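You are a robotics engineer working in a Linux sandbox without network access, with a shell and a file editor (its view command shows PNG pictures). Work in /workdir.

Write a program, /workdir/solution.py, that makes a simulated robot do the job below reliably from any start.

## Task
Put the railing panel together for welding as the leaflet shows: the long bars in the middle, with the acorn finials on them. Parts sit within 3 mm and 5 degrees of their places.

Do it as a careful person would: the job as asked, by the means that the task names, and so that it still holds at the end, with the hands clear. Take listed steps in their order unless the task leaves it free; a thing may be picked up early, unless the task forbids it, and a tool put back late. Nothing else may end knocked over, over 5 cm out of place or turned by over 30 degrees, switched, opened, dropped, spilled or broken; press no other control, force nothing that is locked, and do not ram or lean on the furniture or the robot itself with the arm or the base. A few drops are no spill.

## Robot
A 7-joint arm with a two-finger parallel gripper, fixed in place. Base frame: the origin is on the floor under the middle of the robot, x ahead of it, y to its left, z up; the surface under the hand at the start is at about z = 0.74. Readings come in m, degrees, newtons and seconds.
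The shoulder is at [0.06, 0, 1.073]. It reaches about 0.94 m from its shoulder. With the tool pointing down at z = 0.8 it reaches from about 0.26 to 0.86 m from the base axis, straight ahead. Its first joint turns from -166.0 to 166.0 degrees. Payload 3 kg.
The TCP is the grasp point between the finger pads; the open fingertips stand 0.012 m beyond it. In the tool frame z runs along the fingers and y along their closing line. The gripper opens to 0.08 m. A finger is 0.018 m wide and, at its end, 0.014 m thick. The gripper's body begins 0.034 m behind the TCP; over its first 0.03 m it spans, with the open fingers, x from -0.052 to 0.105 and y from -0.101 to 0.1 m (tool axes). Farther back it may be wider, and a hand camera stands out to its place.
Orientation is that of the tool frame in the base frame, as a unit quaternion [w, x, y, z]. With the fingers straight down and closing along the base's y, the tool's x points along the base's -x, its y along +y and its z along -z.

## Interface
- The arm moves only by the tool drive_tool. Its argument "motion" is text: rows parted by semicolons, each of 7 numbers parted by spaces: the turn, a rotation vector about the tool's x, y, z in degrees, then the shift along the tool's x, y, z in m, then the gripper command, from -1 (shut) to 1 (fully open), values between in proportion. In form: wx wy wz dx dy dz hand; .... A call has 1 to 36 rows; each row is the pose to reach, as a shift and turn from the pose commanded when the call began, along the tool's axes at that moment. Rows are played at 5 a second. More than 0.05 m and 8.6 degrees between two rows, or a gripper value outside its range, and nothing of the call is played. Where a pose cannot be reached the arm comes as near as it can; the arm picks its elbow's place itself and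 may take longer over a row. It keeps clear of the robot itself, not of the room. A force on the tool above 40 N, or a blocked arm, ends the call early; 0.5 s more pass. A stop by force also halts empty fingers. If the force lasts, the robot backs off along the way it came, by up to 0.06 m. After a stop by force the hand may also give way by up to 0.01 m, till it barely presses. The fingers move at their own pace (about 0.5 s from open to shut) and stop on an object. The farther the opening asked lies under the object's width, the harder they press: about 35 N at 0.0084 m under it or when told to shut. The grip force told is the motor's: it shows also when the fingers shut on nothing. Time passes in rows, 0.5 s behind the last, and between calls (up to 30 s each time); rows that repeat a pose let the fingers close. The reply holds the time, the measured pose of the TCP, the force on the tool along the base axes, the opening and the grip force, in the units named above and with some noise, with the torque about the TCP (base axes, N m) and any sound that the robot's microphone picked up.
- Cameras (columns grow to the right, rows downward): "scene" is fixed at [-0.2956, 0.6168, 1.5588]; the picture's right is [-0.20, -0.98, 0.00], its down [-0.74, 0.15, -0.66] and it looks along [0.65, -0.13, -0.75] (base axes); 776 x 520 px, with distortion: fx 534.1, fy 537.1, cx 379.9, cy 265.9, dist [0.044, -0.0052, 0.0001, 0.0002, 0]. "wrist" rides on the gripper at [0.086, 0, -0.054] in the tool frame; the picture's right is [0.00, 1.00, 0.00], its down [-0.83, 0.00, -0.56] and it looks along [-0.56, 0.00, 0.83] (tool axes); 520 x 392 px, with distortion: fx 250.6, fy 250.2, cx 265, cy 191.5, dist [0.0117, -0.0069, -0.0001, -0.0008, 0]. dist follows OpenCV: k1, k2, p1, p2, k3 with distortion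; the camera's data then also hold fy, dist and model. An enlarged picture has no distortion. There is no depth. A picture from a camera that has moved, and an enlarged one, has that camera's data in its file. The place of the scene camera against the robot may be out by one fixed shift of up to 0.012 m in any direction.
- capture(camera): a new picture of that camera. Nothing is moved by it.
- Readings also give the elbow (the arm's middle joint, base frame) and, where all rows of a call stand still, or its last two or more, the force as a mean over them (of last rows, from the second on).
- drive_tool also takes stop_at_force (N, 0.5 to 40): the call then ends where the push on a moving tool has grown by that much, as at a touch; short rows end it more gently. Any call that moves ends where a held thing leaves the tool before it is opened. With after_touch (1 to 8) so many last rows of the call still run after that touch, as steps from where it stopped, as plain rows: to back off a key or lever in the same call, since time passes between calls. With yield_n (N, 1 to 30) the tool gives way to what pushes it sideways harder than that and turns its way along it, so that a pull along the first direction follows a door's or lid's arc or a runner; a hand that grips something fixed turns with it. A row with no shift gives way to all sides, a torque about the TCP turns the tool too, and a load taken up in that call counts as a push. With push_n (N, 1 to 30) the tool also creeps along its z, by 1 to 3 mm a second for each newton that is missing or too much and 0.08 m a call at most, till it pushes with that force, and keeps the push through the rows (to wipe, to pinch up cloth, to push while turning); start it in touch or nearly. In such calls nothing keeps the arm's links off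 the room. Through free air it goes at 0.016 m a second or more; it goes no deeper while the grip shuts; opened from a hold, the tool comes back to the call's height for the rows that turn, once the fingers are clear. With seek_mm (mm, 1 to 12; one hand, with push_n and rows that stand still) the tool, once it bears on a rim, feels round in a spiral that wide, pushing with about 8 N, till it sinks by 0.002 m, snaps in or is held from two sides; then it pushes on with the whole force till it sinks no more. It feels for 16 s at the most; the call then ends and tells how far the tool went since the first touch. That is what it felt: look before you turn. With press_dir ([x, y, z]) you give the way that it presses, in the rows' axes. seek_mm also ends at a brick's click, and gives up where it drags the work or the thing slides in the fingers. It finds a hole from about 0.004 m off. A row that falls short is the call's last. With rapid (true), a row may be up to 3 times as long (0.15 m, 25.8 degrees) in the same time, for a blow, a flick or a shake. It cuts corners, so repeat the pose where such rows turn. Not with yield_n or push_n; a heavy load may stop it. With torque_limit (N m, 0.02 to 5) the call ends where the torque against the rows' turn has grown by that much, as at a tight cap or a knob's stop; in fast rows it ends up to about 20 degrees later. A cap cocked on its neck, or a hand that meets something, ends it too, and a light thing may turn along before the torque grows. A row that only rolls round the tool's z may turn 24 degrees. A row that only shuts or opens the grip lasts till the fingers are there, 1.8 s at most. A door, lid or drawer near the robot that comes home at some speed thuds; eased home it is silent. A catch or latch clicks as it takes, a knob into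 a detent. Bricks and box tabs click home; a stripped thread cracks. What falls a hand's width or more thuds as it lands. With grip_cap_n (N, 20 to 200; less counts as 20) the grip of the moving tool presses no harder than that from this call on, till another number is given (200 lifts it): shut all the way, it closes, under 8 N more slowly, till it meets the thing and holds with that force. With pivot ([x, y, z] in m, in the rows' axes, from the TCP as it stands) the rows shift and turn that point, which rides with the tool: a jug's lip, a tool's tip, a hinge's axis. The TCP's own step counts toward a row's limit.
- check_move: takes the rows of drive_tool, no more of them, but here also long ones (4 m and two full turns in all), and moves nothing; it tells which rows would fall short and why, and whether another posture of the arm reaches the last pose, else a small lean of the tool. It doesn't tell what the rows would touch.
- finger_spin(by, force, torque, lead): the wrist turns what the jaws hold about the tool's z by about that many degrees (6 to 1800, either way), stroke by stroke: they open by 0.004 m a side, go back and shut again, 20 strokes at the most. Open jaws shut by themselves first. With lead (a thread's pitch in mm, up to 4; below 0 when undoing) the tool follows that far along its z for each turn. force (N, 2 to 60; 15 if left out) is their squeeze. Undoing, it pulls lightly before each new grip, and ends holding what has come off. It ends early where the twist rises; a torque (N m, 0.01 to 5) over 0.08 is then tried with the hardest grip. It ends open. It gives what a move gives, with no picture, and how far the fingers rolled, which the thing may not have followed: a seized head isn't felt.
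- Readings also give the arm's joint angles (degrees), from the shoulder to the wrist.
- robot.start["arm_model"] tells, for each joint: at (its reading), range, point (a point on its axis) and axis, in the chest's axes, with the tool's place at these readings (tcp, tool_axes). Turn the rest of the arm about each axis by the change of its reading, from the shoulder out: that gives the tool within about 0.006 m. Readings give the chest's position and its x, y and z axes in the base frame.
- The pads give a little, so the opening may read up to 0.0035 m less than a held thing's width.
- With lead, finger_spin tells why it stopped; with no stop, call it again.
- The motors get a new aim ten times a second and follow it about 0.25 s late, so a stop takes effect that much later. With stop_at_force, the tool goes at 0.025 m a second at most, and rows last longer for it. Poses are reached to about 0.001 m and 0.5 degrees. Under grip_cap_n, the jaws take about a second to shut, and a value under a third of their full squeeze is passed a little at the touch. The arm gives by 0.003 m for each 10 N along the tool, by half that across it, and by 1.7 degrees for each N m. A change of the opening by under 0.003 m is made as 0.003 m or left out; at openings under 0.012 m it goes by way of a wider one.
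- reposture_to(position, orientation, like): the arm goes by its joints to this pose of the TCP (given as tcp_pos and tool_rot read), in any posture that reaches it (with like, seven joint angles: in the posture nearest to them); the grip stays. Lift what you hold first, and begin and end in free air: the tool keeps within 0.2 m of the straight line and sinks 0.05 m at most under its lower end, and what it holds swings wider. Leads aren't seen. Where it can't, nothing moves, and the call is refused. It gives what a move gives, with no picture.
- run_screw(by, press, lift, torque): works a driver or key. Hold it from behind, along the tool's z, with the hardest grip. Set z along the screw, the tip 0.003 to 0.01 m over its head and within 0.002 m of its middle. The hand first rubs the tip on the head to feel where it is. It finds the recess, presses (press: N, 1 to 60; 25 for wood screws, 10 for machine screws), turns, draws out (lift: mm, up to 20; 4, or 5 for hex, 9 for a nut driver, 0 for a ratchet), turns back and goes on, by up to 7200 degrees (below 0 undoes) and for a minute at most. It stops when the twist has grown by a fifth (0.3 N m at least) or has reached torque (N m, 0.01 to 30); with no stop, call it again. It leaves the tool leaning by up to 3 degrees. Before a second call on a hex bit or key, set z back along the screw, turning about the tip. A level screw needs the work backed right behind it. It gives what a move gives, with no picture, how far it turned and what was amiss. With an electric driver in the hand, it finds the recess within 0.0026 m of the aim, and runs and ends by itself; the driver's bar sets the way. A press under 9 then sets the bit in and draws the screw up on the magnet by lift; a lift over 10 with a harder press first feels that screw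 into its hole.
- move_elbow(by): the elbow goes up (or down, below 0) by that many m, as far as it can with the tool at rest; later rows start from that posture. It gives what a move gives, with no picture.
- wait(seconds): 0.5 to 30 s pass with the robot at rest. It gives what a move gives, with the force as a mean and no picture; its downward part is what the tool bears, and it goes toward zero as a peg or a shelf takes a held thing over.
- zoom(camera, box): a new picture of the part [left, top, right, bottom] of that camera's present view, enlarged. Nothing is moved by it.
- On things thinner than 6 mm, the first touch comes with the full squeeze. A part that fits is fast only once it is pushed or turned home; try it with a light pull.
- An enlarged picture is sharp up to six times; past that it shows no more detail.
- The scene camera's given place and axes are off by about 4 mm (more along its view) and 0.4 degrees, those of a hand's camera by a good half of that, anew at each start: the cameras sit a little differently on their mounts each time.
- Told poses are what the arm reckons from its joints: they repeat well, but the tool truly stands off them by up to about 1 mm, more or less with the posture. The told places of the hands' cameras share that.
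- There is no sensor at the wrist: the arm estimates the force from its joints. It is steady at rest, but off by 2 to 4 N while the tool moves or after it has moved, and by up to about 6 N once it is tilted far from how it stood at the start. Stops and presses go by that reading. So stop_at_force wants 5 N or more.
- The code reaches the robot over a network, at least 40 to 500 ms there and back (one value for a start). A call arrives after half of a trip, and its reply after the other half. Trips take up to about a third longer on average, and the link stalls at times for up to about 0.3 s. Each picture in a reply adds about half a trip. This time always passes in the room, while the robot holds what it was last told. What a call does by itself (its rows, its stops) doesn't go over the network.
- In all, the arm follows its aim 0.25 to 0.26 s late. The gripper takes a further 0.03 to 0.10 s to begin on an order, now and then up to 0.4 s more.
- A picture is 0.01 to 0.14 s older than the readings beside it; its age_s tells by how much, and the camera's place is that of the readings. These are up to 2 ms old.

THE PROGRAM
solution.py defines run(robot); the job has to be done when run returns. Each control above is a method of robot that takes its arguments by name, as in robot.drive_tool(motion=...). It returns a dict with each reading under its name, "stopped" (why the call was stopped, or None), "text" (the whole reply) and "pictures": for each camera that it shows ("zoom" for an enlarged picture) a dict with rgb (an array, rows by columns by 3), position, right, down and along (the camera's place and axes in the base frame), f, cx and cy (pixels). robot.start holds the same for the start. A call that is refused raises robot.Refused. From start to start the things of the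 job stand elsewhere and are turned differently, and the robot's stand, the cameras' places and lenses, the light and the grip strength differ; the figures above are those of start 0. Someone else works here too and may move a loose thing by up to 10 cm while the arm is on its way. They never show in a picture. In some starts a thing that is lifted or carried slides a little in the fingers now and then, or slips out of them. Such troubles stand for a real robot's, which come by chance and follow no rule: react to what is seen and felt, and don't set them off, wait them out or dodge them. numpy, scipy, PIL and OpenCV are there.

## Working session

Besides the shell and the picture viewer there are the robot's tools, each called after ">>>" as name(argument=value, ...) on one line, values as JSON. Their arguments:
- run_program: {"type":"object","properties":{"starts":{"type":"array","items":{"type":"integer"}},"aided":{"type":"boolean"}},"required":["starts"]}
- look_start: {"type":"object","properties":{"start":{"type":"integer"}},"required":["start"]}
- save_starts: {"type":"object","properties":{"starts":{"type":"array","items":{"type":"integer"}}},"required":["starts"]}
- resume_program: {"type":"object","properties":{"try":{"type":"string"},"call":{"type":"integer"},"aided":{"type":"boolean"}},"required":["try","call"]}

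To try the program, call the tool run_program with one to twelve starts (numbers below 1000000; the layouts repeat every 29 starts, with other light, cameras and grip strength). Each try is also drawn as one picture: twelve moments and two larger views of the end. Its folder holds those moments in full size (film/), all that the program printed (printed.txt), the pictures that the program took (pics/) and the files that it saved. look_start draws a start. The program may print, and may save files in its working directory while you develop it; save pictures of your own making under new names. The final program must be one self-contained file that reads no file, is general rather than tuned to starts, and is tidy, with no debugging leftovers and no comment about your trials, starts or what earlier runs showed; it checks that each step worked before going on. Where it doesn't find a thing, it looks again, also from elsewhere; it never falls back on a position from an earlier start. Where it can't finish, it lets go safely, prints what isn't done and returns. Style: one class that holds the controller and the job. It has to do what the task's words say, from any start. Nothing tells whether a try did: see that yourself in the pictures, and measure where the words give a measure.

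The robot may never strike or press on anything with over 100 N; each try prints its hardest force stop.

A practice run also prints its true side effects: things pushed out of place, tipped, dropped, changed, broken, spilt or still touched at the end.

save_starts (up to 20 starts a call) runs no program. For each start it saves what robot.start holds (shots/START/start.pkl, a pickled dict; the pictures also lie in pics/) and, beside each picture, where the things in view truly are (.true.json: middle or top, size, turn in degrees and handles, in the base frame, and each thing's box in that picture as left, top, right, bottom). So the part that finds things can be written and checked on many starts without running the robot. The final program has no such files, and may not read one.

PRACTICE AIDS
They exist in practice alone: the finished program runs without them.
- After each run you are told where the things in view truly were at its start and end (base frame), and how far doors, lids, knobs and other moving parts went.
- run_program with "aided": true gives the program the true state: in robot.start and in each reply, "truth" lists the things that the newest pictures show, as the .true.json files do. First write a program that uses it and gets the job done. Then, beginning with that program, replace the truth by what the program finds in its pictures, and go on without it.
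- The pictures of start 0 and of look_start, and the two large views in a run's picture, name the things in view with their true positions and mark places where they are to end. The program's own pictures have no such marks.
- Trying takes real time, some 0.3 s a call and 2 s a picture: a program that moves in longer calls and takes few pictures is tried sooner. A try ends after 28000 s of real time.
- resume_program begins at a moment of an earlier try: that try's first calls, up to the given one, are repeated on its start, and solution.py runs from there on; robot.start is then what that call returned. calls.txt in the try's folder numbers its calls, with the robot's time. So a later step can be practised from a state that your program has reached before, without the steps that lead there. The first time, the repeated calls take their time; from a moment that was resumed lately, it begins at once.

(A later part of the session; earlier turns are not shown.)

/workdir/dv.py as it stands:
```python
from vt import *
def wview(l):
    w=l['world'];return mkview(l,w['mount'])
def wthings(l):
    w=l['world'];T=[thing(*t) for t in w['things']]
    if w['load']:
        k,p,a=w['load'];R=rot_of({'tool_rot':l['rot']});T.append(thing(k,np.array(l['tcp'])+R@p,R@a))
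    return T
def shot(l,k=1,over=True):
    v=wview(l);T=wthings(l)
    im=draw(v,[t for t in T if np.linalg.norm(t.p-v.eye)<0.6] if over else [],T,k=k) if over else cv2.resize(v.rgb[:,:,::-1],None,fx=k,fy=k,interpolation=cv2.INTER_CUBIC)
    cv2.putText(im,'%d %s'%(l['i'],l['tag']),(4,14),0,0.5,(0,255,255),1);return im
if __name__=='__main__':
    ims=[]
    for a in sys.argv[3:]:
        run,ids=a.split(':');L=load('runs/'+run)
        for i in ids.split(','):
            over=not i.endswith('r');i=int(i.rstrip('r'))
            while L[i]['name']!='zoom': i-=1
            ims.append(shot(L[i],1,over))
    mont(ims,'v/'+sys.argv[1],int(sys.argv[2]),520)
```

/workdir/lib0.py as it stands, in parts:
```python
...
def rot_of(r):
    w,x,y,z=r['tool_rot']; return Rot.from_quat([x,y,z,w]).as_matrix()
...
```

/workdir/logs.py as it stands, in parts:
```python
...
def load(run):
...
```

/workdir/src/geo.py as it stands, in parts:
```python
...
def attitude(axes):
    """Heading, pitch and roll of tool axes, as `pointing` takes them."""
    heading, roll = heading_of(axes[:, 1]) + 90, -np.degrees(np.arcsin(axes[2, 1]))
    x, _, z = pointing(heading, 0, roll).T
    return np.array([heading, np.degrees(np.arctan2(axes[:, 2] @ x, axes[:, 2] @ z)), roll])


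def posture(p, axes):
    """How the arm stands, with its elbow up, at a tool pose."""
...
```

```bash
cd /workdir && cat src/plan.py src/body.py
```

```text
def slot(kind, x, foot, guides=(), fall=0.0, care=400):
    """A place in the panel: along the base, and the height of the part's underside.

    With it go the bars that guide the part, how far it may slide down them by itself, and what each metre of that costs."""
    axes = ON_EDGE if kind == "ring" else np.eye(3)
    centre = np.array([x, 0, foot + np.abs(axes[2]) @ SHAPES[kind].half])
    return Record(kind=kind, centre=centre, axes=axes, guides=guides, fall=fall, care=care,
                  entry=max((BAR_TOPS[k] for k in guides), default=BASE_TOP) - foot)


BASE_TOP, BAR_FOOT = 0.036, 0.008
BARS = ["short bar", "long bar", "long bar", "short bar"]
BAR_TOPS = [BAR_FOOT + 2 * SHAPES[kind].half[2] for kind in BARS]
OVER_BASE = loose_shape([box([-0.13, -0.018, BASE_TOP], [0.13, 0.018, 0.25])])
SLOTS = [*(slot(BARS[k], HOLES[k], BAR_FOOT) for k in (1, 2, 0, 3)),
         *(slot("sleeve", HOLES[k], BASE_TOP, [k], 0.066, 150) for k in (1, 2, 0, 3)),
         slot("rail", 0, 0.061, range(4), 0.076, 250),
         *(slot("ring", HOLES[k] + PITCH / 2, 0.076, [k, k + 1], 0.018) for k in (1, 0, 2)),
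         slot("rail", 0, 0.124, range(4), 0.022),
         *(slot("ball finial", HOLES[k], BAR_TOPS[k] - 0.015, [k]) for k in (0, 3)),
         *(slot("acorn finial", HOLES[k], BAR_TOPS[k] - 0.015, [k]) for k in (1, 2))]


def hold(p, axes, width, cost):
    """A way to hold a part: the tool's pose in the part's axes."""
    return Record(p=np.array(p, float), axes=axes, width=width, cost=cost)


def leaning_holds(heights, width, leans, backs, cost=0.0):
    """Holds across a part's axis: (height on the axis, cost) pairs, leans of the tool, and distances kept short of the axis."""
    return [hold(UP * z - back * pointing(0, lean)[:, 2], pointing(0, lean), width, cost + extra + abs(lean) / 15 + back / 0.005)
            for (z, extra), lean, back in itertools.product(heights, leans, backs)]


def face_hold(height, width, cost, along=0.0, lean=0):
    """A hold by the faces of a part that stands on its edge, at a height over its middle."""
    return hold([along, height, 0], ON_EDGE.T @ pointing(0, lean), width, cost)


def least_height(axes, opening):
    """How far over the table the TCP must stay for the hand to clear it."""
    return max(0.0025 - lowest(np.zeros(3), axes, finger_boxes(opening, opening)), 0.003 - lowest(np.zeros(3), axes, PALM))


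def lying_holds(kind, station, width):
    """Holds for a round part on its side, with the hand low and leaning: across it at a station on its axis, or by its ends."""
    rest, holds = lying(kind, 0), []
    for heading, at, span in ((0, station, width), (180, station, width), (90, 0, 2 * rest.shape.half[2])):
        for pitch in (0, 25, -25, 40, 50, 55):
            axes = pointing(heading, pitch)
            p = at * rest.axes[:, 2] * [1, 1, 0] + (least_height(axes, span) + 0.0005 - rest.p[2]) * (UP - level(heading) / 3)
            holds.append(hold(p @ rest.axes, rest.axes.T @ axes, span, 8 + abs(pitch) / 20))
    return holds


LEANS = (0, 15, -15, 30, -30, 45, -45, -60, 90)
HOLDS = {
    "long bar": leaning_holds([(0.076, 0)], 0.016, LEANS[:-1], (0, 0.013)) + leaning_holds([(0, 0)], 0.016, [90], [0.007]),
    "short bar": leaning_holds([(0.062, 0)], 0.016, LEANS[:-1], (0, 0.013)) + leaning_holds([(0, 0)], 0.016, [90], [0.007]),
    "sleeve": leaning_holds([(0.004, 0)], 0.025, (*LEANS, 54), (0, 0.003, 0.007)) + lying_holds("sleeve", 0, 0.025)
              + leaning_holds([(0.0, 3)], 0.025, [40], [0.01]) + leaning_holds([(-0.006, 4)], 0.025, [35], [0.015]),
    "ball finial": leaning_holds([(-0.0055, 0), (-0.012, 0.1)], 0.024, LEANS, (0, 0.003, 0.007)) + lying_holds("ball finial", -0.012, 0.024),
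    "acorn finial": leaning_holds([(-0.0065, 0), (-0.013, 0.1)], 0.024, LEANS, (0, 0.003, 0.007)) + lying_holds("acorn finial", -0.013, 0.024),
    "rail": [hold([x, 0, z], pointing(0, lean), 0.03, abs(lean) / 10 + abs(x) / 0.01 + extra)
             for x, lean in [*itertools.product((0, -0.033, 0.033), (0, 15, -15)), (0, 30), (0, -30)]
             for z, extra in ((0.0072, 0), (0.01, 2.5))]
            + [face_hold(0.017, 0.015, abs(lean) / 10 + abs(x) / 0.01, x, lean) for x in (0, -0.033, 0.033) for lean in (0, 20, -20)],
    "ring": [*(face_hold(height, 0.02, cost + 50 * abs(x), x) for height, cost in ((0.021, 0), (0.0265, 4), (0.03, 7)) for x in (0, -0.013, 0.013)),
             hold([-0.003, 0, 0.013], pointing(0, 57), 0.048, 5),
             *leaning_holds([(0, 0)], 0.048, (0, 30, 45, 60, 90, -60, -45, -30), [0.008], 1)],
}
# Turns about the vertical and about the tool's x that the closing fingers make good, with their costs.
SKEWS = [(turn(UP * np.radians(yaw)), turn([np.radians(roll), 0, 0]), cost)
         for yaw, roll, cost in ((0, 0, 0), (0, 7, 5), (0, -7, 5), (18, 0, 6.5), (-18, 0, 6.5), (0, 13, 7.5), (0, -13, 7.5))]
# Margins that the hand keeps from other things, with their costs.
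MARGINS = ((0.012, 0.0), (0.006, 1.0), (0.003, 2.5), (0.0015, 4.0))
# How much wider than a part the fingers open for it, as a rule and in a tight spot.
GAPE, TIGHT_GAPE = 0.016, 0.007


def alike(body):
    """All the attitudes in which a part is the same as in its own."""
    step = {"rail": 180, "ring": 5}.get(body.kind, 15)
    ends = [np.eye(3)] if "finial" in body.kind else [np.eye(3), np.diag([1.0, -1.0, -1.0])]
    return [body.axes @ turn(UP * np.radians(a)) @ end for a in range(0, 360, step) for end in ends]


def strain(p, axes):
    """How awkward a tool pose is for the arm; infinite if it is out of reach."""
    if axes[2, 2] > -0.45 or abs(axes[2, 1]) > 0.62:
        return np.inf
    arm, tilt = posture(p, axes), angle_between(axes[:, 2], -UP)
    spin = max(abs(arm.spin), abs(wrap(attitude(axes)[0] - bearing(p) - 225)))
    if not (0.27 < arm.stretch < LONGEST_STRETCH and spin < 156 and 5 < arm.bend < 135 and arm.twist < 100 and radius_of(arm.wrist) > 0.19):
        return np.inf
    unsteady = arm.bend < 14 and arm.stretch < 0.7
    return (max(arm.stretch - 0.69, 0) / 0.015 + max(arm.stretch - 0.709, 0) / 0.003 + max(spin - 110, 0) / 60
            + max(30 - arm.bend, 0) / 10 + 10 * unsteady + arm.twist / 90 + tilt / 25 + (tilt / 35) ** 2 + 10 * abs(axes[2, 1]))


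def rise_needed(p, axes, openings, margin, points, floor):
    """How far the hand and arm must rise from a pose to keep a margin from the points and to clear the table."""
    fingers, palm = finger_boxes(*openings, margin), grown(PALM, margin)
    frames = [(p, axes, np.vstack([fingers, palm])), *arm_frames(p, axes, margin + 0.004)]
    return max(-headroom(frames, points), floor + least_height(axes, openings[1]) - p[2])


def clear_of(part, p, axes, opening, margin=0.002):
    """Whether the hand can go straight up from a part without touching it."""
    return headroom([(p, axes, np.vstack([finger_boxes(opening, opening), grown(PALM, margin)]))], tops([part])) >= 0


def cheapest(options, judge, limit):
    """The best of (cost, option) pairs below a limit, where judging one gives (further cost, result)."""
    best = (limit, None)
    for cost, option in sorted(options, key=lambda pair: pair[0]):
        if cost >= best[0]:
            break
        extra, result = judge(option, best[0] - cost)
        if cost + extra < best[0]:
            best = (cost + extra, result)
    return best if best[1] else (np.inf, None)


def plan_pick(part, grip, points, floor, limit):
    """The best tool pose and opening with which to take a part with a hold."""
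    upright = part.shape.solids[0].round and abs(part.axes[2, 2]) > 0.9
    poses = [(extra, (part.p + axes @ grip.p, yaw @ axes @ grip.axes @ roll)) for axes in alike(part) if abs((axes @ grip.axes)[2, 1]) < 0.15
             for yaw, roll, extra in (SKEWS[:1] if upright else SKEWS) if extra < limit]

    def judge(pose, _):
        for gape, (margin, cost) in zip((GAPE, GAPE, GAPE, TIGHT_GAPE), MARGINS):
            opening = grip.width + gape
            if rise_needed(*pose, (opening, opening), margin, points, floor) <= 0:
                return (cost * GAPE / gape, (*pose, opening)) if clear_of(part, *pose, opening) else (np.inf, None)
        return np.inf, None

    return cheapest([(extra + strain(*pose), pose) for extra, pose in poses], judge, limit)


def plan_release(goal, grip, points, floor, limit, now=None):
    """The best tool pose, coming from the axes `now`, at which a held part is at its goal; with the height at which to let go."""
    poses = [(goal.body.p + axes @ grip.p, axes @ grip.axes) for axes in alike(goal.body)]
    openings = (grip.width, grip.width + GAPE)

    def judge(pose, _):
        best = (np.inf, None)
        if posture(pose[0] + goal.lift * UP, pose[1]).stretch > LONGEST_STRETCH:
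            return best
        for margin, cost in reversed(MARGINS):
            rise = max(rise_needed(*pose, openings, margin, points, floor), 0)
            if rise > goal.fall + 1e-6:
                break
            if cost + rise * goal.care < best[0]:
                best = (cost + rise * goal.care, Record(p=pose[0], axes=pose[1], margin=margin, rise=rise))
        return best if best[1] and clear_of(goal.body, *pose, openings[1], 0.002 if now is None else -0.005) else (np.inf, None)

    return cheapest([(strain(p, axes) + (0 if now is None else turn_between(now, axes) / 200), (p, axes))
                     for p, axes in poses if abs(axes[2, 1]) < 0.07 or goal.body.kind == "rail"], judge, limit)


def plan_move(parts, goal, bodies, floor):
    """The best way to take one of some like parts, from among all the bodies, and bring it to a goal; with its cost."""
    def around(p, without):
        return tops([body for body in neighbours(p, bodies, 0.4) if body is not without])

    near_goal, near_parts = around(goal.body.p, parts[0] if len(parts) == 1 else None), [around(part.p, part) for part in parts]

    def judge(grip, limit):
        release_cost, release = plan_release(goal, grip, near_goal, floor, limit)
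        best = (np.inf, None)
        for part, points in zip(parts, near_parts) if release else ():
            cost, pick = plan_pick(part, grip, points, floor, min(limit, best[0]) - release_cost)
            if pick:
                best = (cost + release_cost, Record(part=part, grip=grip, pick=pick, release=release))
        return best

    return cheapest([(grip.cost, grip) for grip in HOLDS[parts[0].kind]], judge, 60)


def is_long(body):
    return body.shape.half.max() > 0.05


def centre_line(body):
    return body.p + np.outer(np.linspace(-1, 1, 7), long_axis(body) * body.shape.half.max())


def comfort(body, points, base, table):
    """The least free room around a part on the table, and how well it lies there for the hand."""
    line = centre_line(body)
    rooms = np.minimum(np.linalg.norm(points[:, :2] - line[:, None, :2], axis=2).min(axis=1), table_inset(table, line))
    ease = np.minimum(rooms, 0.09).mean() + 0.5 * min(distance(base, body.p), 0.2) - max(abs(radius_of(body.p) - 0.57) - 0.15, 0)
    if is_long(body):
        ease -= 2 * max(radius_of(body.p) - 0.1 * abs(long_axis(body) @ level(bearing(body.p))) - 0.73, 0)
    return rooms.min(), ease


def slid(part, p, axes, shift, yaw):
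    """A pose that goes along with a part which is shifted and turned about its middle."""
    spin = turn(UP * np.radians(yaw))
    return part.p + shift + spin @ (p - part.p), spin @ axes


def slides(part, others, base, table):
    """Shifts and turns of a part on the table, each with the free shares of it that make the part lie better, and their gains."""
    points, along = tops(neighbours(part.p, others, 0.5)), heading_of(long_axis(part))
    present, walls = comfort(part, points, base, table)[1], points * [1, 1, 0] + part.p[2] * UP
    least_inset = min(table_inset(table, centre_line(part)).min() - 0.006, 0.03)
    least_gap = min(distance(part, walls).min() - 0.002, 0.003)
    ways = [level(along + way) for way in np.arange(0, 360, 22.5)]
    turning = itertools.product([np.zeros(3), *(0.1 * way for way in ways[::2])], (50, -50) if is_long(part) else ())
    for shift, yaw in [*((0.2 * way, 0) for way in ways), *turning]:
        gains = {0.0: 0.005}
        for t in np.linspace(0.1, 1, 10):
            body = moved(part, *slid(part, part.p, part.axes, t * shift, t * yaw))
            if clashes(body, others) or distance(body, walls).min() < least_gap or table_inset(table, centre_line(body)).min() < least_inset:
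                break
            gain = comfort(body, points, base, table)[1] - present - t * (0.15 * np.linalg.norm(shift) + abs(yaw) / 2000)
            if gain > max(gains.values()):
                gains[t] = gain
        if len(gains) > 1:
            yield shift, yaw, list(gains.items())[1:]


def touch(p, axes, opening, squeeze=None, run_up=0.0, dip=0.0, worth=0.0):
    """A way to take hold for a push: the pose and opening to come down with, and what follows there."""
    return Record(p=p, axes=axes, opening=opening, squeeze=opening if squeeze is None else squeeze, run_up=run_up, dip=dip, worth=worth)


def fingertips(axes, opening):
    """The corners of the fingertips, from the TCP."""
    return finger_boxes(opening, opening)[::len(FINGER), CORNERS, range(3)].reshape(-1, 3) @ axes.T


def shoves(part, own, way, base, floor):
    """Ways to set the fingertips behind a part, to push it along a heading."""
    ahead = level(way)
    slant = abs(ahead @ long_axis(part))
    if is_long(part) and 0.2 < slant < 0.95:
        return
    broadside = is_long(part) and slant < 0.5
    rear = part.p + ahead * ((own - part.p) @ ahead).min()
    headings = np.append(way + np.arange(0, 360, 90), heading_of(base.axes[:, 1]) + np.array([0, 180]))
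    for heading, pitch in itertools.product(headings, (0, 15, -15, 26, -26, 33, -33, 42, 52)):
        axes, opening = pointing(heading, pitch), 0.05 * (broadside and abs(ahead @ level(heading)) > 0.99)
        tips = fingertips(axes, opening)
        p = rear - ahead * ((tips @ ahead).max() + 0.008)
        yield touch(np.append(p[:2], floor + 0.003 - tips[:, 2].min()), axes, opening, run_up=0.008)


def hooks(part):
    """Ways to dip the corners of the fingertips into two holes of a rail that lies flat, to draw it over the table."""
    if part.kind != "rail" or abs(part.axes[2, 2]) < 0.99:
        return
    opening = PITCH - FINGER[0, 1, 1]
    for station, about, pitch in itertools.product((0, -PITCH, PITCH), (90, 270), (20, 26, 31, 36)):
        for axes in (pointing(heading_of(long_axis(part)) + about, way * pitch) for way in (1, -1)):
            tips = fingertips(axes, opening)
            corner = tips[tips[:, 2] < tips[:, 2].min() + 1e-6].mean(axis=0)
            yield touch(part.p + station * long_axis(part) + 0.011 * UP - corner, axes, opening, dip=0.007)


def drags(part, own):
    """Ways to take a long part between the fingertips, anywhere along it, to draw it over the table."""
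    along = long_axis(part)
    if not is_long(part) or abs(along[2]) > 0.3:
        return
    opening = np.ptp(own @ level(heading_of(along) + 90)) + TIGHT_GAPE
    for station, about, pitch, depth in itertools.product(np.linspace(-0.9, 0.9, 7), (0, 180), (0, 25, -25), (0.004, 0.001)):
        axes = pointing(heading_of(along) + about, pitch)
        p = part.p + along * station * part.shape.half.max() - UP * (depth + lowest(np.zeros(3), axes, FINGER))
        yield touch(p, axes, opening, squeeze=0.0, worth=0.01 + depth - 0.005 * abs(station))


def plan_push(part, others, base, table):
    """The best way to slide a part over the table to where it lies better."""
    points, own, pushes = tops(neighbours(part.p, others, 0.5)), tops([part]), []
    grasps = [*drags(part, own), *hooks(part)]
    for shift, yaw, gains in slides(part, others, base, table):
        for start in [*grasps, *(() if yaw else shoves(part, own, heading_of(shift), base, table.z))]:
            worst = strain(start.p, start.axes)
            for t, gain in gains if worst < np.inf else ():
                push = Record(**vars(start), shift=t * shift + start.run_up * unit(shift), yaw=t * yaw)
                worst = max(worst, strain(*slid(part, push.p, push.axes, push.shift, push.yaw)))
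                pushes.append((worst - 200 * (gain + push.worth), push))

    def judge(push, _):
        push.path = [slid(part, push.p, push.axes, t * push.shift, t * push.yaw) for t in np.linspace(0.125, 1, 8)]
        stations = [((push.p, push.axes), np.vstack([points, own])), *((pose, points) for pose in push.path)]
        free = all(rise_needed(*pose, (push.opening,) * 2, 0.002, near, table.z) <= 0 for pose, near in stations)
        return (0, push) if free else (np.inf, None)

    return cheapest(pushes, judge, 40)[1]


def spans(*rows):
    """Boxes as (box, low or high, axis) in m, from rows of x, y and z ranges in mm."""
    return np.array(rows, float).reshape(-1, 3, 2).transpose(0, 2, 1) / 1000


FINGER = spans((-9, 9, 0, 14, -9, 12), (-9.5, 9.5, 6, 23, -20, -7), (-10.5, 10.5, 12, 29, -36, -17))
PALM = spans((-20, 20, -101, 101, -52, -34), (-24, 24, -102, 102, -75, -52), (-32, 32, -104, 104, -125, -75),
             (-52, -28, -17, 17, -86, -44.5), (68, 105, -15, 15, -80, -47), (80, 98, -15, 15, -47, -38),
             (30, 75, -6, 6, -110, -72), (-46, 46, -90, 46, -160, -105))
WRIST = spans((-50, 135, -50, 56, -82, 52))
LOWER_ARM = spans((-55, 55, 30, 130, -170, 52), (-58, 58, -58, 100, -400, -170))
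CORNERS = np.array(list(itertools.product((0, 1), repeat=3)))


def finger_boxes(narrowest, widest, margin=0.0):
    """The room, in tool axes, that the fingers take between two openings, with a margin on all but their inner faces."""
    right = FINGER + [[-margin, narrowest / 2, -margin], [margin, widest / 2 + margin, min(margin, 0.004)]]
    left = right.copy()
    left[:, :, 1] = -right[:, ::-1, 1]
    return np.vstack([left, right])


def grown(boxes, margin):
    return boxes + [[-margin], [margin]]


def arm_frames(p, axes, margin):
    """The wrist and the forearm as (origin, axes, boxes)."""
    arm = posture(p, axes)
    return [(arm.wrist, np.column_stack([arm.offset, arm.left, axes[:, 2]]), grown(WRIST, margin)),
            (arm.wrist, np.column_stack([np.cross(arm.left, arm.forearm), arm.left, arm.forearm]), grown(LOWER_ARM, margin))]


def headroom(frames, points):
    """How far boxes, given as (origin, axes, boxes), can sink till they meet one of the points; below 0 if they must rise."""
    room = np.inf
    for origin, axes, boxes in frames:
        corners = origin + boxes[:, CORNERS, range(3)].reshape(-1, 3) @ axes.T
        under = points[((points > corners.min(axis=0)) & (points < corners.max(axis=0)))[:, :2].all(axis=1)]
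        rise = np.where(np.abs(axes[2]) < 1e-9, 1e-9, axes[2])
        faces, local = np.sort(boxes / rise, axis=1)[..., None], (axes / rise).T @ (under - origin).T
        enter, leave = (faces[:, 0] - local).max(axis=1), (faces[:, 1] - local).min(axis=1)
        room = min(room, enter[enter <= leave].min(initial=np.inf))
    return room


def lowest(p, axes, boxes):
    return p[2] + (boxes[:, CORNERS, range(3)] @ axes[2]).min()
```

```bash
cd /workdir && cat tr.sh; cat runs/025_start46/out.txt | tail -40; W=200 ./tr.sh 025_start46 1 1000 | wc -l
```

```text
#!/bin/bash
# tr.sh run from to : trace lines between call numbers
awk -v a=${2:-0} -v b=${3:-99999} '{ if (match($0,/^\[[0-9]+/)) n=substr($0,2,RLENGTH-1)+0; if (n>=a && n<=b) print }' runs/$1/out.txt | sed -E 's/ +/ /g; s/\[ /[/g; s/ z\[0.0, 0.0, 1.0\] h0//g' | cut -c1-${W:-230}
[135 257s]   feel False [-0.6  0.2  6.5] [-0.2, -0.4, 0.0]
[142 268s]   misfit short bar 0.22 [0.68, 0.68] [ 0.6  0.2 -0.2] [ 0.5 -0.1  0. ]
[142 268s] ===== short bar 0.099
[142 268s] pick short bar [127.4 628.6 819.5] z[0.0, 0.0, 1.0] h0 att [ 0.  0. -0.] grip [ 0.  0. 62.] rel [199.4   0.   -0. ] 0.012 0
[147 278s]   feel True [-0.2 -0.4 -0.2] [-0.3, -0.6, 0.8]
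[149 281s]   gripped 0.0157 [0.8, 0.8, 0.73, 0.73]
[154 288s]   load [-1.8  0.7  1. ] [ 0.1  0.5 -0. ] True 0.84
[154 288s]   base [-0.2 -0.3  0.1] 0.02 tips [0. 0. 0.] [0.86]
[154 288s]   release [19.4 -0.5 -0.1] 0.012 0
[156 292s]   feel True [-0.6 -0.   1.5] [-1.2, 0.0, 2.4]
[163 303s]   misfit short bar 0.15 [0.73, 0.74] [ 0.1 -0.3  0.3] [ 0.5 -0.   0. ]
[163 303s] ===== sleeve -0.033
[163 303s] pick sleeve [270.4 342.5 752. ] z[0.0, 0.0, 1.0] h0 att [255.  40.  -0.] grip [-6.4  0.   7.7] rel [244.4  40.   -0. ] 0.003 0.046
[169 314s]   feel True [ 0.1 -0.5 -0.2] [-0.2, 0.4, 1.0]
[171 316s]   gripped 0.0238 [0.79, 0.79, 0.75, 0.75]
[173 322s]   STOP None [49.9, 66.5, -10.7, 28.2, -5.1, 123.2, -23.7] [-1.6, 1.0, -0.1]
Setback: the arm was stopped on its way.
[174 322s]   STOP None [50.1, 65.8, -11.5, 28.1, -4.6, 124.0, -24.0] [-0.2, 0.7, -0.2]
Setback: the arm was stopped on its way.
[175 324s]   STOP None [50.2, 65.8, -12.0, 26.8, -4.4, 125.4, -24.4] [-0.7, 0.6, -1.1]
Setback: the arm was stopped on its way.
[176 324s]   STOP None [50.3, 64.9, -12.0, 27.0, -4.6, 126.0, -24.6] [-0.6, 0.5, -1.5]
Setback: the arm was stopped on its way.
[177 326s]   STOP None [50.1, 65.0, -12.1, 25.3, -4.7, 127.5, -24.9] [0.3, 0.9, -1.3]
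Setback: the arm was stopped on its way.
[178 326s]   STOP None [50.2, 64.2, -12.1, 25.5, -4.9, 128.1, -25.1] [-0.3, 0.9, -0.8]
Setback: the arm was stopped on its way.
[179 328s]   STOP None [51.5, 61.9, -15.4, 28.7, -2.7, 127.4, -25.9] [-0.1, 0.7, -0.4]
Setback: the arm was stopped on its way.
[180 329s]   STOP None [51.9, 61.6, -16.8, 28.1, -1.9, 128.4, -26.4] [-0.8, 0.6, 0.1]
Setback: the arm was stopped on its way.
[181 330s]   STOP None [51.7, 61.1, -16.7, 27.7, -1.8, 129.3, -26.8] [-0.7, 1.0, -0.1]
Setback: the arm was stopped on its way.
[182 330s]   STOP None [51.7, 61.0, -16.8, 27.2, -1.9, 129.8, -26.9] [-0.7, 1.3, -0.2]
Setback: the arm was stopped on its way.
[183 331s]   STOP None [51.7, 60.7, -16.8, 26.9, -1.9, 130.3, -27.0] [0.0, 1.3, 0.0]
Setback: the arm was stopped on its way.
Not done: sleeve, sleeve, sleeve, sleeve, rail, ring, ring, ring, rail, ball finial, ball finial, acorn finial, acorn finial
[183 331s] thuds []
[183 331s] end real 434 cpu 44
81
```

```bash
cd /workdir && cat src/geo.py; cat src/rec.py src/tail.py; cat t16.py; cat ed.py
```

```text
import contextlib
import itertools
from types import SimpleNamespace as Record

import cv2
import numpy as np
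from scipy import ndimage
from scipy.optimize import least_squares
from scipy.spatial.transform import Rotation

UP = np.array([0.0, 0.0, 1.0])
SHOULDER = np.array([0.06, 0.0, 1.073])
UPPER_ARM, FOREARM, WRIST_OFFSET, WRIST_TO_TCP = 0.3266, 0.3928, 0.088, 0.207
LONGEST_STRETCH = 0.718


def unit(v):
    return v / np.maximum(np.linalg.norm(v, axis=-1, keepdims=True), 1e-12)


def turn(vector):
    """Rotation matrix of a rotation vector in radians."""
    return cv2.Rodrigues(np.asarray(vector, float))[0]


def turn_vector(matrix):
    return Rotation.from_matrix(matrix).as_rotvec()


def level(heading):
    """Level unit vector at a heading in degrees."""
    return np.array([np.cos(np.radians(heading)), np.sin(np.radians(heading)), 0.0])


def heading_of(v):
    return float(np.degrees(np.arctan2(v[1], v[0])))


def angle_between(a, b):
    return float(np.degrees(np.arccos(np.clip(a @ b, -1, 1))))


def turn_between(a, b):
    """Degrees of turn between two sets of axes."""
    return float(np.degrees(np.arccos(np.clip((np.sum(a * b) - 1) / 2, -1, 1))))


def wrap(angle, period=360.0):
    return (angle + period / 2) % period - period / 2


def pointing(heading, pitch=0.0, roll=0.0):
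    """Tool axes with the camera side toward `heading`; a positive pitch swings the fingertips that way."""
    x = level(heading)
    straight = np.column_stack([x, np.cross(-UP, x), -UP])
    return straight @ turn([np.radians(roll), 0, 0]) @ turn([0, np.radians(pitch), 0])


def bearing(p):
    return heading_of(p - SHOULDER)


def attitude(axes):
    """Heading, pitch and roll of tool axes, as `pointing` takes them."""
    heading, roll = heading_of(axes[:, 1]) + 90, -np.degrees(np.arcsin(axes[2, 1]))
    x, _, z = pointing(heading, 0, roll).T
    return np.array([heading, np.degrees(np.arctan2(axes[:, 2] @ x, axes[:, 2] @ z)), roll])


def posture(p, axes):
    """How the arm stands, with its elbow up, at a tool pose."""
    z = axes[:, 2]
    back = p - WRIST_TO_TCP * z
    forearm = level(bearing(back)) - 0.3 * UP
    for _ in range(4):
        offset = unit(forearm - (forearm @ z) * z)
        wrist = back - WRIST_OFFSET * offset
        stretch = np.linalg.norm(wrist - SHOULDER)
        out = (wrist - SHOULDER) / stretch
        over = unit(UP - out[2] * out)
        span = min(stretch, UPPER_ARM + FOREARM)
        along = (UPPER_ARM ** 2 - FOREARM ** 2 + span ** 2) / (2 * span)
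        elbow = SHOULDER + along * out + np.sqrt(max(UPPER_ARM ** 2 - along ** 2, 0.0)) * over
        link = unit(wrist - elbow)
        forearm = 0.978 * link - 0.21 * unit(UP - link[2] * link)
    left = unit(np.cross(forearm, z) * np.sign(forearm @ offset))
    return Record(elbow=elbow, wrist=wrist, stretch=stretch, forearm=forearm, offset=offset, left=left,
                  twist=angle_between(left, level(bearing(wrist) + 90)), bend=angle_between(forearm, z),
                  spin=wrap(np.degrees(np.arctan2(offset @ axes[:, 1], -offset @ axes[:, 0])) + 45))


def radius_of(p):
    """Level distance from the axis about which the arm swings."""
    return float(np.hypot(*(p - SHOULDER)[:2]))


def polar(heading, radius, z):
    return np.append((SHOULDER + radius * level(heading))[:2], z)


def within_reach(p, axes):
    """A place, drawn toward the robot as far as the arm needs to hold the tool there."""
    while posture(p, axes).stretch > 0.7 and radius_of(p) > 0.3:
        p = p - 0.005 * level(bearing(p))
    return p


# ---- development only ----
import pickle, time, traceback
class Recorder:
    def __init__(s, robot):
        s._r = robot; s.start = robot.start; s.Refused = robot.Refused; s.log = []; s.last = robot.start; s.tag = ''; s.truth = {}
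        s._keep('start', {}, robot.start)
    def _keep(s, name, k, r):
        pics = {c: {a: b for a, b in p.items() if a != 'rgb'} for c, p in r.get('pictures', {}).items()}
        for c, p in r.get('pictures', {}).items():
            pics[c]['file'] = 'p%03d_%s.png' % (len(s.log), c)
        if 'tcp_pos' in r: s.last = r
        s.log.append(dict(name=name, args=k, tag=s.tag, pics=pics, reply={a: b for a, b in r.items() if a != 'pictures'},
                          tcp=s.last['tcp_pos'], rot=s.last['tool_rot'], width=s.last['width']))
    def __getattr__(s, name):
        f = getattr(s._r, name)
        def call(**k):
            r = f(**k); s._keep(name, k, r); return r
        return call
    def save(s):
        pickle.dump(s.log, open('log.pkl', 'wb'))
def run(robot):
    robot=Recorder(robot)
    import io,contextlib
    buf=io.StringIO();G=globals();t0=time.time()
    np.set_printoptions(precision=1,suppress=True,linewidth=200)
    def desc(b): return '%s %s z%s h%.0f'%(b.kind,np.round(b.p*1e3,1),np.round(b.axes[:,2],2).tolist(),heading_of(b.axes[:,0]))
    def note(*a): print('[%d %.0fs]'%(len(robot.log)-1,robot.last['time_s']),*a)
    G['note']=note
    def hook(owner,name,before=None,after=None):
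        if owner and not hasattr(owner,name): return
        f=getattr(owner,name) if owner else G[name]
        def g(*a,**k):
            old=robot.tag
            if owner and name in TAGS: robot.tag=name
            c=before(*a,**k) if before else None
            try: r=f(*a,**k)
            finally: robot.tag=old
            if after: after(r,c,*a,**k)
            return r
        if owner: setattr(owner,name,g)
        else: G[name]=g
    TAGS=('sweep','calibrate','study','find_bars','pick','line_up','insert','set_down','misfit','clear_hand','push_clear','search_ledges','find_lying','unwind')
    P=PanelBuilder;S=Record(share=None,shares=[],merits=[])
    def keep(r,c,*a,**k): S.share=round(r[1],2);S.shares.append(S.share)
    hook(None,'fit',after=keep)
    hook(None,'identify',after=lambda r,c,*a:S.merits.append(round(r[1],2)))
    hook(P,'search_ledges',before=lambda s,k:S.merits.clear(),after=lambda r,c,s,k:note('ledges',k,[desc(b) for b in s.loose if b.kind==k],len(S.merits),sorted(S.merits)[-4:]))
    for n in ('sweep','find_bars','clear_hand','insert','unwind'): hook(P,n)
    hook(P,'calibrate',after=lambda r,c,s:note('mount',s.mount*1e3,desc(s.base)))
    def surveyed(r,c,s):
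        note('survey', 'cpu %.0f'%time.process_time(),'missing',{k:s.missing(k) for k in HOLDS if s.missing(k)},[b.kind if b.kind!='unknown' else (b.p[:2]*1e3).round().tolist() for b in s.fixtures],desc(s.base))
        print('     ','; '.join('%s%s %.0f %.0f'%(b.kind[:5],'' if (abs(b.axes[2,2])>.9)!=(b.kind=='ring') else '(toppled)',*b.p[:2]*1e3) for b in s.loose))
    hook(P,'survey',after=surveyed)
    hook(P,'study',before=lambda s,p,**k:(S.merits.clear(),list(s.loose+s.fixtures))[1],after=lambda r,c,s,p,**k:note('study',p*1e3,k or '',[desc(b) for b in s.loose+s.fixtures if not any(b is o for o in c)],S.merits))
    hook(P,'install',before=lambda s,p:note('=====',p.kind,round(p.centre[0],3)))
    hook(P,'pick',before=lambda s,m:(S.shares.clear(),note('pick',desc(m.part),'att',attitude(m.pick[1]),'grip',m.grip.p*1e3,'rel',attitude(m.release.axes),m.release.margin,round(m.release.rise,3))),after=lambda r,c,s,m:note('  gripped',s.width,S.shares))
    hook(P,'measure_load',before=lambda s,v:(S.shares.clear(),s.load)[1],after=lambda r,c,s,v:note('  load',(s.load.p-c.p)*1e3,np.degrees(turn_vector(s.load.axes@c.axes.T)),r,max(S.shares)))
    hook(P,'locate',before=lambda s,*a:(S.shares.clear(),s.base)[1],after=lambda r,c,s,p,v:note('  base',(s.base.p-c.p)*1e3,'%.2f'%wrap(heading_of(s.base.axes[:,0])-heading_of(c.axes[:,0])),'tips',(r.p-s.seat(p).p)*1e3,S.shares))
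    hook(P,'line_up',after=lambda r,c,s,p:note('  release',attitude(r.axes),r.margin,round(r.rise,4)))
    hook(P,'feel',after=lambda r,c,s,p,*a:note('  feel',r,(s.p-p)*1e3,robot.last['ft_force']))
    def fitted(r,c,s,p,*a):
        seat=s.seat(p);note('  misfit',p.kind,round(r[0],2),S.shares[-2:],(r[1].p-seat.p)@s.base.axes*1e3,np.degrees(turn_vector(r[1].axes@seat.axes.T))@s.base.axes)
    hook(P,'misfit',after=fitted)
    hook(P,'set_down',before=lambda s,g:note('set down',desc(g.body)))
    def played(r,c,s,*a,**k):
        if not r and 'stop_at_force' not in k: note('  STOP',robot.last['stopped'],robot.last['joint angles'],robot.last['ft_force'])
    hook(P,'play',after=played)
    hook(P,'push_clear',before=lambda s,p:note('push',desc(p)))
    hook(None,'plan_push',after=lambda r,c,*a:note('  plan',r and (r.p*1e3,attitude(r.axes),r.shift*1e3,r.yaw,r.opening,r.squeeze,r.dip)))
    hook(P,'find_lying',before=lambda s,*a:S.shares.clear(),after=lambda r,c,s,k,v:note('lying',k,r and desc(s.loose[-1]),S.shares))
    hook(P,'withdraw',before=lambda s:note('withdraw',s.joints))
    def looked(r,c,s,*a,**k): robot.log[-1]['world']=dict(mount=s.mount,things=[(b.kind,b.p,b.axes) for b in s.obstacles()],load=s.load and (s.load.kind,s.load.p,s.load.axes),floor=s.floor,white=s.table and s.table.white)
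    hook(P,'look',after=looked)
    with contextlib.redirect_stdout(buf):
        try: (G.get('job') or (lambda r:PanelBuilder(r).build()))(robot)
        except Exception: traceback.print_exc(file=buf)
        note('thuds',[(i,l['tag']) for i,l in enumerate(robot.log) if 'thud' in l['reply'].get('text','')])
        note('end real %.0f cpu %.0f'%(time.time()-t0,time.process_time()))
    open('out.txt','w').write(buf.getvalue()); robot.save()
    print('\n'.join(l for l in buf.getvalue().split('\n') if l.startswith(('Setback','Not done','The ')) or 'Error' in l)[-600:])
from dv import *
exec(open('/workdir/src/main.py').read())
def builder(run,i):
    L=load('runs/'+run)
    while 'world' not in L[i]: i+=1
    w=L[i]['world'];B=object.__new__(PanelBuilder);T=[thing(*t) for t in w['things']]
    B.floor=w['floor'];B.mount=w['mount'];B.load=None;B.p=np.array(L[i]['tcp']);B.axes=rot_of({'tool_rot':L[i]['rot']});B.setbacks=0
    B.base=[t for t in T if t.kind=='base'][0];B.fixtures=[t for t in T if t.kind in('leaflet','tray','rack','unknown')]
    B.placed=[s for s in SLOTS if any(t.kind==s.kind and np.linalg.norm(t.p-B.seat(s).p)<1e-5 for t in T)]
    B.loose=[t for t in T if t.kind in HOLDS and not any(np.linalg.norm(t.p-B.seat(s).p)<1e-5 for s in B.placed)]
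    V=[wview(l) for l in L[:14] if l['name']=='zoom' and l['tag']=='sweep'];B.table=find_table(V,B.floor);find_leaflet(V,B.table);B.L=L
    return B
def desc(b): return '%s %s z%s h%.0f'%(b.kind,np.round(b.p*1e3,1),np.round(b.axes[:,2],2).tolist(),heading_of(b.axes[:,0]))
def mdesc(c,m): return (round(c,1),m and ('pick',attitude(m.pick[1]).round(),'grip',(m.grip.p*1e3).round(1),'rel',attitude(m.release.axes).round(),m.release.margin,round(m.release.rise*1e3)))
if __name__=='__main__':
    B=builder('010_start33',772);place=B.open_places()[0]
    for part in [p for p in B.loose if p.kind=='ball finial']:
        print(desc(part));oth=B.obstacles(without=part);pts=tops(oth)
        print([(round(attitude(g.axes)[1]),round(plan_pick(part,g,pts,B.floor,40)[0],1)) for g in HOLDS[part.kind] if abs(g.p[2])<.1 and plan_pick(part,g,pts,B.floor,40)[1]])
        for goal in B.resting_places(part):
            t=time.time();print('  ',desc(goal.body),mdesc(*plan_move(part,goal,oth,B.floor)),mdesc(*B.plan_for(goal.body,place,oth)),round(time.time()-t,1))
import re
def path(f): return '/workdir/src/'+f+('' if f.endswith('.py') else '.py')
def sub(f,a,b,n=1):
    s=open(path(f)).read(); assert s.count(a)>=1,(f,a); open(path(f),'w').write(s.replace(a,b) if n==0 else s.replace(a,b,n))
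def swap(f,name,new,indent=None):
    """replace a def or method by new text"""
    s=open(path(f)).read()
    indent='    ' if '\n    def '+name+'(' in s and '\ndef '+name+'(' not in s else ''
    a=s.index('\n'+indent+'def '+name+'(')+1
    m=re.search(r'\n\n'+(indent+r'(def |# )' if indent else r'\n\S'),s[a:])
    b=a+m.start()+1 if m else len(s)
    if not new: b+=1 if indent else 2
    open(path(f),'w').write(s[:a]+new.lstrip('\n')+s[b:])
```

```bash
cd /workdir && ls runs/025_start46 runs/025_start46/film; sed -n 168,185p runs/025_start46/calls.txt | cut -c1-400
```

```text
runs/025_start46:
calls.txt
film
film.png
log.pkl
out.txt
pics
printed.txt
solution.py

runs/025_start46/film:
00_0s.png
01_18s.png
02_41s.png
03_72s.png
04_98s.png
05_126s.png
06_142s.png
07_170s.png
08_204s.png
09_243s.png
10_289s.png
11_331s.png
168 311.4 s zoom
169 313.7 s drive_tool
170 314.8 s drive_tool
171 316.2 s drive_tool
172 319.2 s drive_tool
173 321.5 s drive_tool
174 322.5 s drive_tool
175 323.5 s drive_tool
176 324.5 s drive_tool
177 325.5 s drive_tool
178 326.5 s drive_tool
179 327.5 s drive_tool
180 328.6 s drive_tool
181 329.6 s drive_tool
182 330.4 s drive_tool
183 331.2 s drive_tool
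```

```bash
cd /workdir && cat > t72.py <<'E'
from t16 import *
np.set_printoptions(precision=3,suppress=True,linewidth=200)
L=load('runs/025_start46')
for i in range(169,180):
    l=L[i];r=l['reply'];ax=rot_of({'tool_rot':l['rot']})
    a=posture(np.array(l['tcp']),ax)
    print(i,l['name'],np.array(l['tcp']),attitude(ax),'stretch %.3f bend %.0f'%(a.stretch,a.bend),r.get('elbow'),a.elbow)
    if i in(172,173,174):
        print(l['args']['motion'].replace(';','\n'));print(r['text'][:700])
E
python t72.py
```

```text
169 drive_tool [0.272 0.348 0.759] [254.784  39.939   0.255] stretch 0.479 bend 63 [0.1639, 0.2169, 1.294] [0.173 0.212 1.294]
170 drive_tool [0.272 0.348 0.759] [254.784  39.939   0.255] stretch 0.479 bend 63 [0.1639, 0.2169, 1.294] [0.173 0.212 1.294]
171 drive_tool [0.272 0.349 0.795] [254.784  39.939   0.255] stretch 0.474 bend 67 [0.1559, 0.1991, 1.314] [0.163 0.195 1.314]
172 drive_tool [0.502 0.344 0.967] [244.412  40.039  -0.069] stretch 0.622 bend 98 [0.2181, 0.179, 1.2959] [0.234 0.162 1.297]
-0.00000 -0.00000 0.00000 0.02131 -0.00004 -0.02541 -1.00000
 -0.00000 -0.00000 0.00000 0.02131 -0.00004 -0.02541 -1.00000
 -0.75910 0.00291 0.89410 0.03084 -0.02115 -0.05402 -1.00000
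 -1.51822 0.00568 1.78817 0.04338 -0.04334 -0.08452 -1.00000
 -2.27737 0.00830 2.68222 0.04240 -0.06652 -0.09710 -1.00000
 -3.03654 0.01078 3.57626 0.04179 -0.09065 -0.10823 -1.00000
 -3.79573 0.01310 4.47028 0.04885 -0.11570 -0.12650 -1.00000
 -4.55495 0.01529 5.36428 0.05036 -0.14156 -0.13606 -1.00000
 -5.31418 0.01732 6.25826 0.05363 -0.16818 -0.14554 -1.00000
 -6.07343 0.01921 7.15223 0.06908 -0.19552 -0.16729 -1.00000
 -6.83270 0.02095 8.04618 0.06857 -0.22344 -0.16767 -1.00000
 -6.83270 0.02095 8.04618 0.06857 -0.22344 -0.16767 -1.00000
time_s: 319.2
tcp_pos: [0.5023, 0.3441, 0.9672]
tool_rot: [-0.29, -0.501, 0.795, -0.182]
ft_force: [-1.7, 0.7, -0.2]
torque: [-0.1, -0.24, 0.16]
width: 0.0238
finger_force: 38.0
joint angles: [52.8, 32.6, -12.1, 87.7, -8.8, 97.4, -22.4]
elbow: [0.2181, 0.179, 1.2959]
joints allow a turn about the tool's z of: [180.0, -200.0]
chest position: [-0.0, -0.0002, 1.0729]
chest axes: [[1.0, -0.0001, 0.0], [0.0001, 1.0, 0.0], [0.0, 0.0, 1.0]]
173 drive_tool [0.546 0.441 0.967] [244.594  40.108  -0.032] stretch 0.719 bend 123 [0.2791, 0.2361, 1.1251] [0.28  0.234 1.129]
0.00000 0.00000 0.00000 -0.00000 -0.00000 -0.00000 -1.00000
 0.00000 -0.00000 -0.00000 -0.00000 -0.00000 -0.00000 -1.00000
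 0.00192 -0.00193 0.00305 -0.01845 -0.00144 -0.01548 -1.00000
 0.00385 -0.00386 0.00611 -0.03698 -0.00217 -0.03114 -1.00000
 0.00577 -0.00579 0.00916 -0.05567 -0.00217 -0.04683 -1.00000
 0.00769 -0.00772 0.01222 -0.06389 0.00437 -0.05373 -1.00000
 0.00962 -0.00966 0.01527 -0.09338 0.00002 -0.07848 -1.00000
 0.00962 -0.00966 0.01527 -0.09338 0.00002 -0.07848 -1.00000
time_s: 321.5
tcp_pos: [0.546, 0.4408, 0.9666]
tool_rot: [-0.29, -0.502, 0.794, -0.183]
ft_force: [-1.6, 1.0, -0.1]
torque: [-0.15, -0.25, -0.01]
width: 0.0238
finger_force: 38.3
joint angles: [49.9, 66.5, -10.7, 28.2, -5.1, 123.2, -23.7]
elbow: [0.2791, 0.2361, 1.1251]
out of reach, approached as far as the arm can: row 7 (row 7: the arm is stretched; short by 0.016 m and 0.0 degrees)
joints allow a turn about the tool's z of: [150.0, -190.0]
chest position: [-0.0, -0.0002, 1.0729]
chest axes: [[1.0, 0.0, 0.0], [0.0, 1.0, 0.0], [0.0, 0.0, 1.0]]
174 drive_tool [0.545 0.44  0.977] [244.561  40.051  -0.123] stretch 0.720 bend 125 [0.2791, 0.236, 1.129] [0.281 0.235 1.125]
0.00000 0.00000 0.00000 0.00644 0.00001 -0.00765 -1.00000
 0.00000 0.00000 0.00000 0.01288 0.00001 -0.01530 -1.00000
 0.00000 0.00000 0.00000 0.01933 0.00002 -0.02294 -1.00000
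 0.00000 0.00000 0.00000 0.01933 0.00002 -0.02294 -1.00000
time_s: 322.5
tcp_pos: [0.5451, 0.4402, 0.9768]
tool_rot: [-0.29, -0.502, 0.794, -0.182]
ft_force: [-0.2, 0.7, -0.2]
torque: [-0.09, -0.01, -0.15]
width: 0.0238
finger_force: 37.4
joint angles: [50.1, 65.8, -11.5, 28.1, -4.6, 124.0, -24.0]
elbow: [0.2791, 0.236, 1.129]
out of reach, approached as far as the arm can: row 2 (row 2: the arm is stretched; short by 0.01 m and 0.0 degrees)
joints allow a turn about the tool's z of: [150.0, -190.0]
chest position: [-0.0, -0.0002, 1.0729]
chest axes: [[1.0, 0.0, 0.0], [0.0, 1.0, 0.0], [0.0, 0.0, 1.0]]
175 drive_tool [0.544 0.439 0.986] [244.412  40.039  -0.069] stretch 0.719 bend 125 [0.2791, 0.236, 1.129] [0.28  0.234 1.132]
176 drive_tool [0.543 0.438 0.996] [244.412  40.039  -0.069] stretch 0.719 bend 126 [0.2781, 0.2351, 1.1342] [0.28  0.234 1.134]
177 drive_tool [0.541 0.436 1.005] [244.412  40.039  -0.069] stretch 0.719 bend 127 [0.2789, 0.235, 1.133] [0.279 0.234 1.138]
178 drive_tool [0.54  0.435 1.015] [244.412  40.039  -0.069] stretch 0.720 bend 128 [0.278, 0.234, 1.1381] [0.278 0.233 1.142]
179 drive_tool [0.538 0.433 1.024] [244.412  40.039  -0.069] stretch 0.719 bend 128 [0.274, 0.234, 1.1519] [0.277 0.231 1.151]
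```

View /workdir/runs/025_start46/film/11_331s.png

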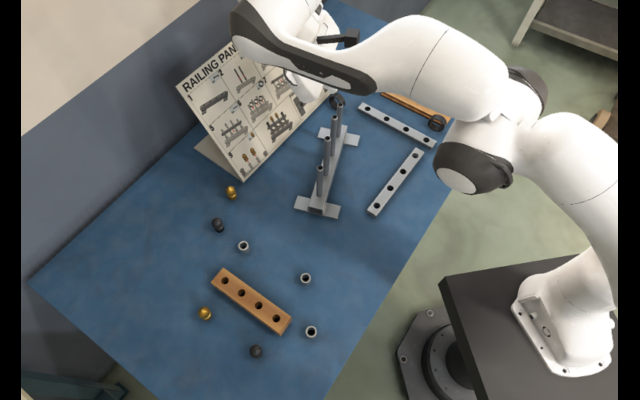

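```bash
cd /workdir && W=220 ./tr.sh 025_start23 1 2000 | grep -nE "=====|misfit|Setback|The |base |feel False" | tail -70; cat runs/025_start23/printed.txt | tail -30; ls runs/025_start23/film
```

```text
1:[26 56s] mount [-3.5 0.1 6.3 -2.8 -2.6 -3. ] base [484.7 351.8 740.1] z[0.0, 0.0, 1.0] h130
15:[84 177s] survey cpu 31 missing {} ['leaflet', 'tray', 'rack', [117.0, 927.0], [84.0, 894.0], [57.0, 864.0]] base [485. 351.7 740.4] z[0.0, 0.0, 1.0] h130
17:[84 177s] ===== long bar -0.033
22:[95 207s] base [-0.2 0.2 -0. ] 0.03 tips [0. 0. 0.] [0.88]
25:[104 225s] misfit long bar 0.17 [0.77, 0.78] [0.1 -0.4 0.3] [0.3 -0.1 -0. ]
26:[104 225s] ===== long bar 0.033
31:[115 245s] base [0.1 0.3 -0.2] 0.07 tips [0. 0. 0.] [0.85]
34:[124 262s] misfit long bar 0.15 [0.72, 0.73] [-0.3 0. 0.3] [0.3 -0.1 0. ]
35:[124 262s] ===== short bar -0.099
40:[136 284s] base [-0.4 -0.2 -0.1] -0.10 tips [0. 0. 0.] [0.8]
43:[145 302s] misfit short bar 0.42 [0.7, 0.75] [-0.2 -0.6 1.1] [0. -0. -0.]
44:[145 302s] ===== short bar 0.099
49:[156 321s] base [0.1 -0.1 -0.2] 0.03 tips [0. 0. 0.] [0.87]
52:[165 338s] misfit short bar 0.41 [0.7, 0.71] [0.2 -0.2 1.2] [0.4 -0.1 0. ]
53:[165 338s] ===== sleeve -0.033
57:[177 359s] base [0.5 0.3 -0.4] -0.03 tips [-0.1 0.4 0. ] [0.7, 0.75]
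61:[189 379s] misfit sleeve 0.22 [0.57, 0.58] [0.1 0.2 0.6] [-0. 0.3 -0. ]
62:[189 379s] ===== sleeve 0.033
66:[201 399s] base [-0.2 -0.2 0.7] -0.08 tips [-0. 0.4 0. ] [0.72, 0.72]
70:[213 420s] misfit sleeve 0.24 [0.72, 0.72] [-0.2 0.2 0.7] [-0.1 -0. 0. ]
71:[213 420s] ===== sleeve -0.099
75:[225 443s] base [0.2 0.3 -0.6] 0.09 tips [-0.2 0.2 0. ] [0.8, 0.74]
79:[238 466s] misfit sleeve 0.36 [0.69, 0.69] [0.2 0.8 0.6] [-0.1 0.1 -0. ]
80:[238 466s] ===== sleeve 0.099
84:[250 489s] base [-0.4 -0.6 0.5] -0.05 tips [-0.1 0.3 0. ] [0.83, 0.72]
90:[269 523s] misfit sleeve 0.14 [0.62, 0.62] [-0.1 -0.3 -0.3] [-0. -0.1 -0. ]
91:[269 523s] ===== rail 0.0
96:[279 541s] base [-0.1 -0.2 -0. ] -0.02 tips [0.5 0.5 0. ] [0.8, 0.67, 0.71, 0.65, 0.03]
101:[291 563s] misfit rail 0.33 [0.65, 0.64] [-0.4 -0.8 -0.5] [0. 0. 0.2]
102:[291 563s] ===== ring 0.0
107:[304 587s] base [0.1 0. -0.3] 0.01 tips [0. 0. 0.] [0.73, 0.61, 0.0]
110:[313 606s] misfit ring 0.28 [0.68, 0.69] [-0.3 0.6 0.5] [-0. 0. 0.3]
111:[313 606s] ===== ring -0.066
116:[325 627s] base [0. -0. -0.] 0.03 tips [0. 0. 0.] [0.72, 0.0, 0.69]
119:[334 647s] misfit ring 0.64 [0.62, 0.62] [-1.6 -0.2 -1.1] [-0. 0. 0.1]
120:[334 647s] ===== ring 0.066
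125:[346 668s] base [-0. -0.1 0.3] -0.02 tips [0. 0. 0.] [0.74, 0.65, 0.0]
128:[355 688s] misfit ring 0.21 [0.63, 0.64] [-0.4 -0.3 0.4] [-0. -0. 0.7]
129:[355 688s] ===== rail 0.0
134:[366 707s] base [0. 0. 0.] 0.00 tips [-0.7 0.1 0. ] [0.08, 0.0, 0.65, 0.7, 0.7]
139:[378 728s] misfit rail 0.73 [0.8, 0.8] [-2.2 -0.3 0.2] [0. 0. -0.]
140:[378 728s] ===== ball finial -0.099
145:[392 755s] base [-0.1 0.7 -0.3] -0.01 tips [0.7 -1.5 0. ] [0.81, 0.73]
148:[401 773s] misfit ball finial 1.12 [0.5, 0.75] [-2.9 -1.4 1. ] [0.1 -0.6 -0. ]
153:[412 789s] base [0.4 -0.2 0.1] -0.01 tips [1.3 -0.5 0. ] [0.73, 0.67]
156:[421 805s] misfit ball finial 1.09 [0.47, 0.62] [-2.4 -2.1 0.9] [0.4 -0.3 0. ]
161:[432 820s] base [-0.2 -0.3 0.3] 0.01 tips [3.6 -0.3 0. ] [0.8, 0.7]
164:[441 835s] misfit ball finial 1.02 [0.34, 0.73] [-1.6 -2.5 0.7] [0.5 -0.6 -0. ]
165:The ball finial sits a little off its place.
166:[441 835s] ===== ball finial 0.099
171:[454 855s] base [-0.2 -0. 0.1] -0.00 tips [1.4 -0.6 0. ] [0.78, 0.77]
174:[463 869s] misfit ball finial 0.78 [0.64, 0.63] [-1.9 0.1 1.3] [-0. -0.5 -0. ]
175:[463 869s] ===== acorn finial -0.033
180:[476 892s] base [0.5 -0.1 -0.2] 0.02 tips [0.9 -1.3 0. ] [0.82, 0.7]
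182:[478 898s] feel False [-0.1 0.1 2.4] [0.0, -2.2, 0.2]
183:[485 910s] misfit acorn finial 0.86 [0.79, 0.79] [-2.1 -0.8 1.2] [0.2 -0.7 0. ]
184:[485 910s] ===== acorn finial 0.033
189:[498 931s] base [-0.2 0.4 0.2] -0.01 tips [1.8 -0.6 0. ] [0.77, 0.77]
191:[502 936s] base [0.2 0.1 0.1] 0.03 tips [1.5 -0.6 0. ] [0.57, 0.7]
194:[511 950s] misfit acorn finial 0.93 [0.38, 0.82] [-2.5 -0.3 1.3] [0.1 -0.8 -0. ]
The ball finial sits a little off its place.
00_0s.png
01_28s.png
02_92s.png
03_118s.png
04_158s.png
05_216s.png
06_308s.png
07_385s.png
08_477s.png
09_594s.png
10_823s.png
11_957s.png
```

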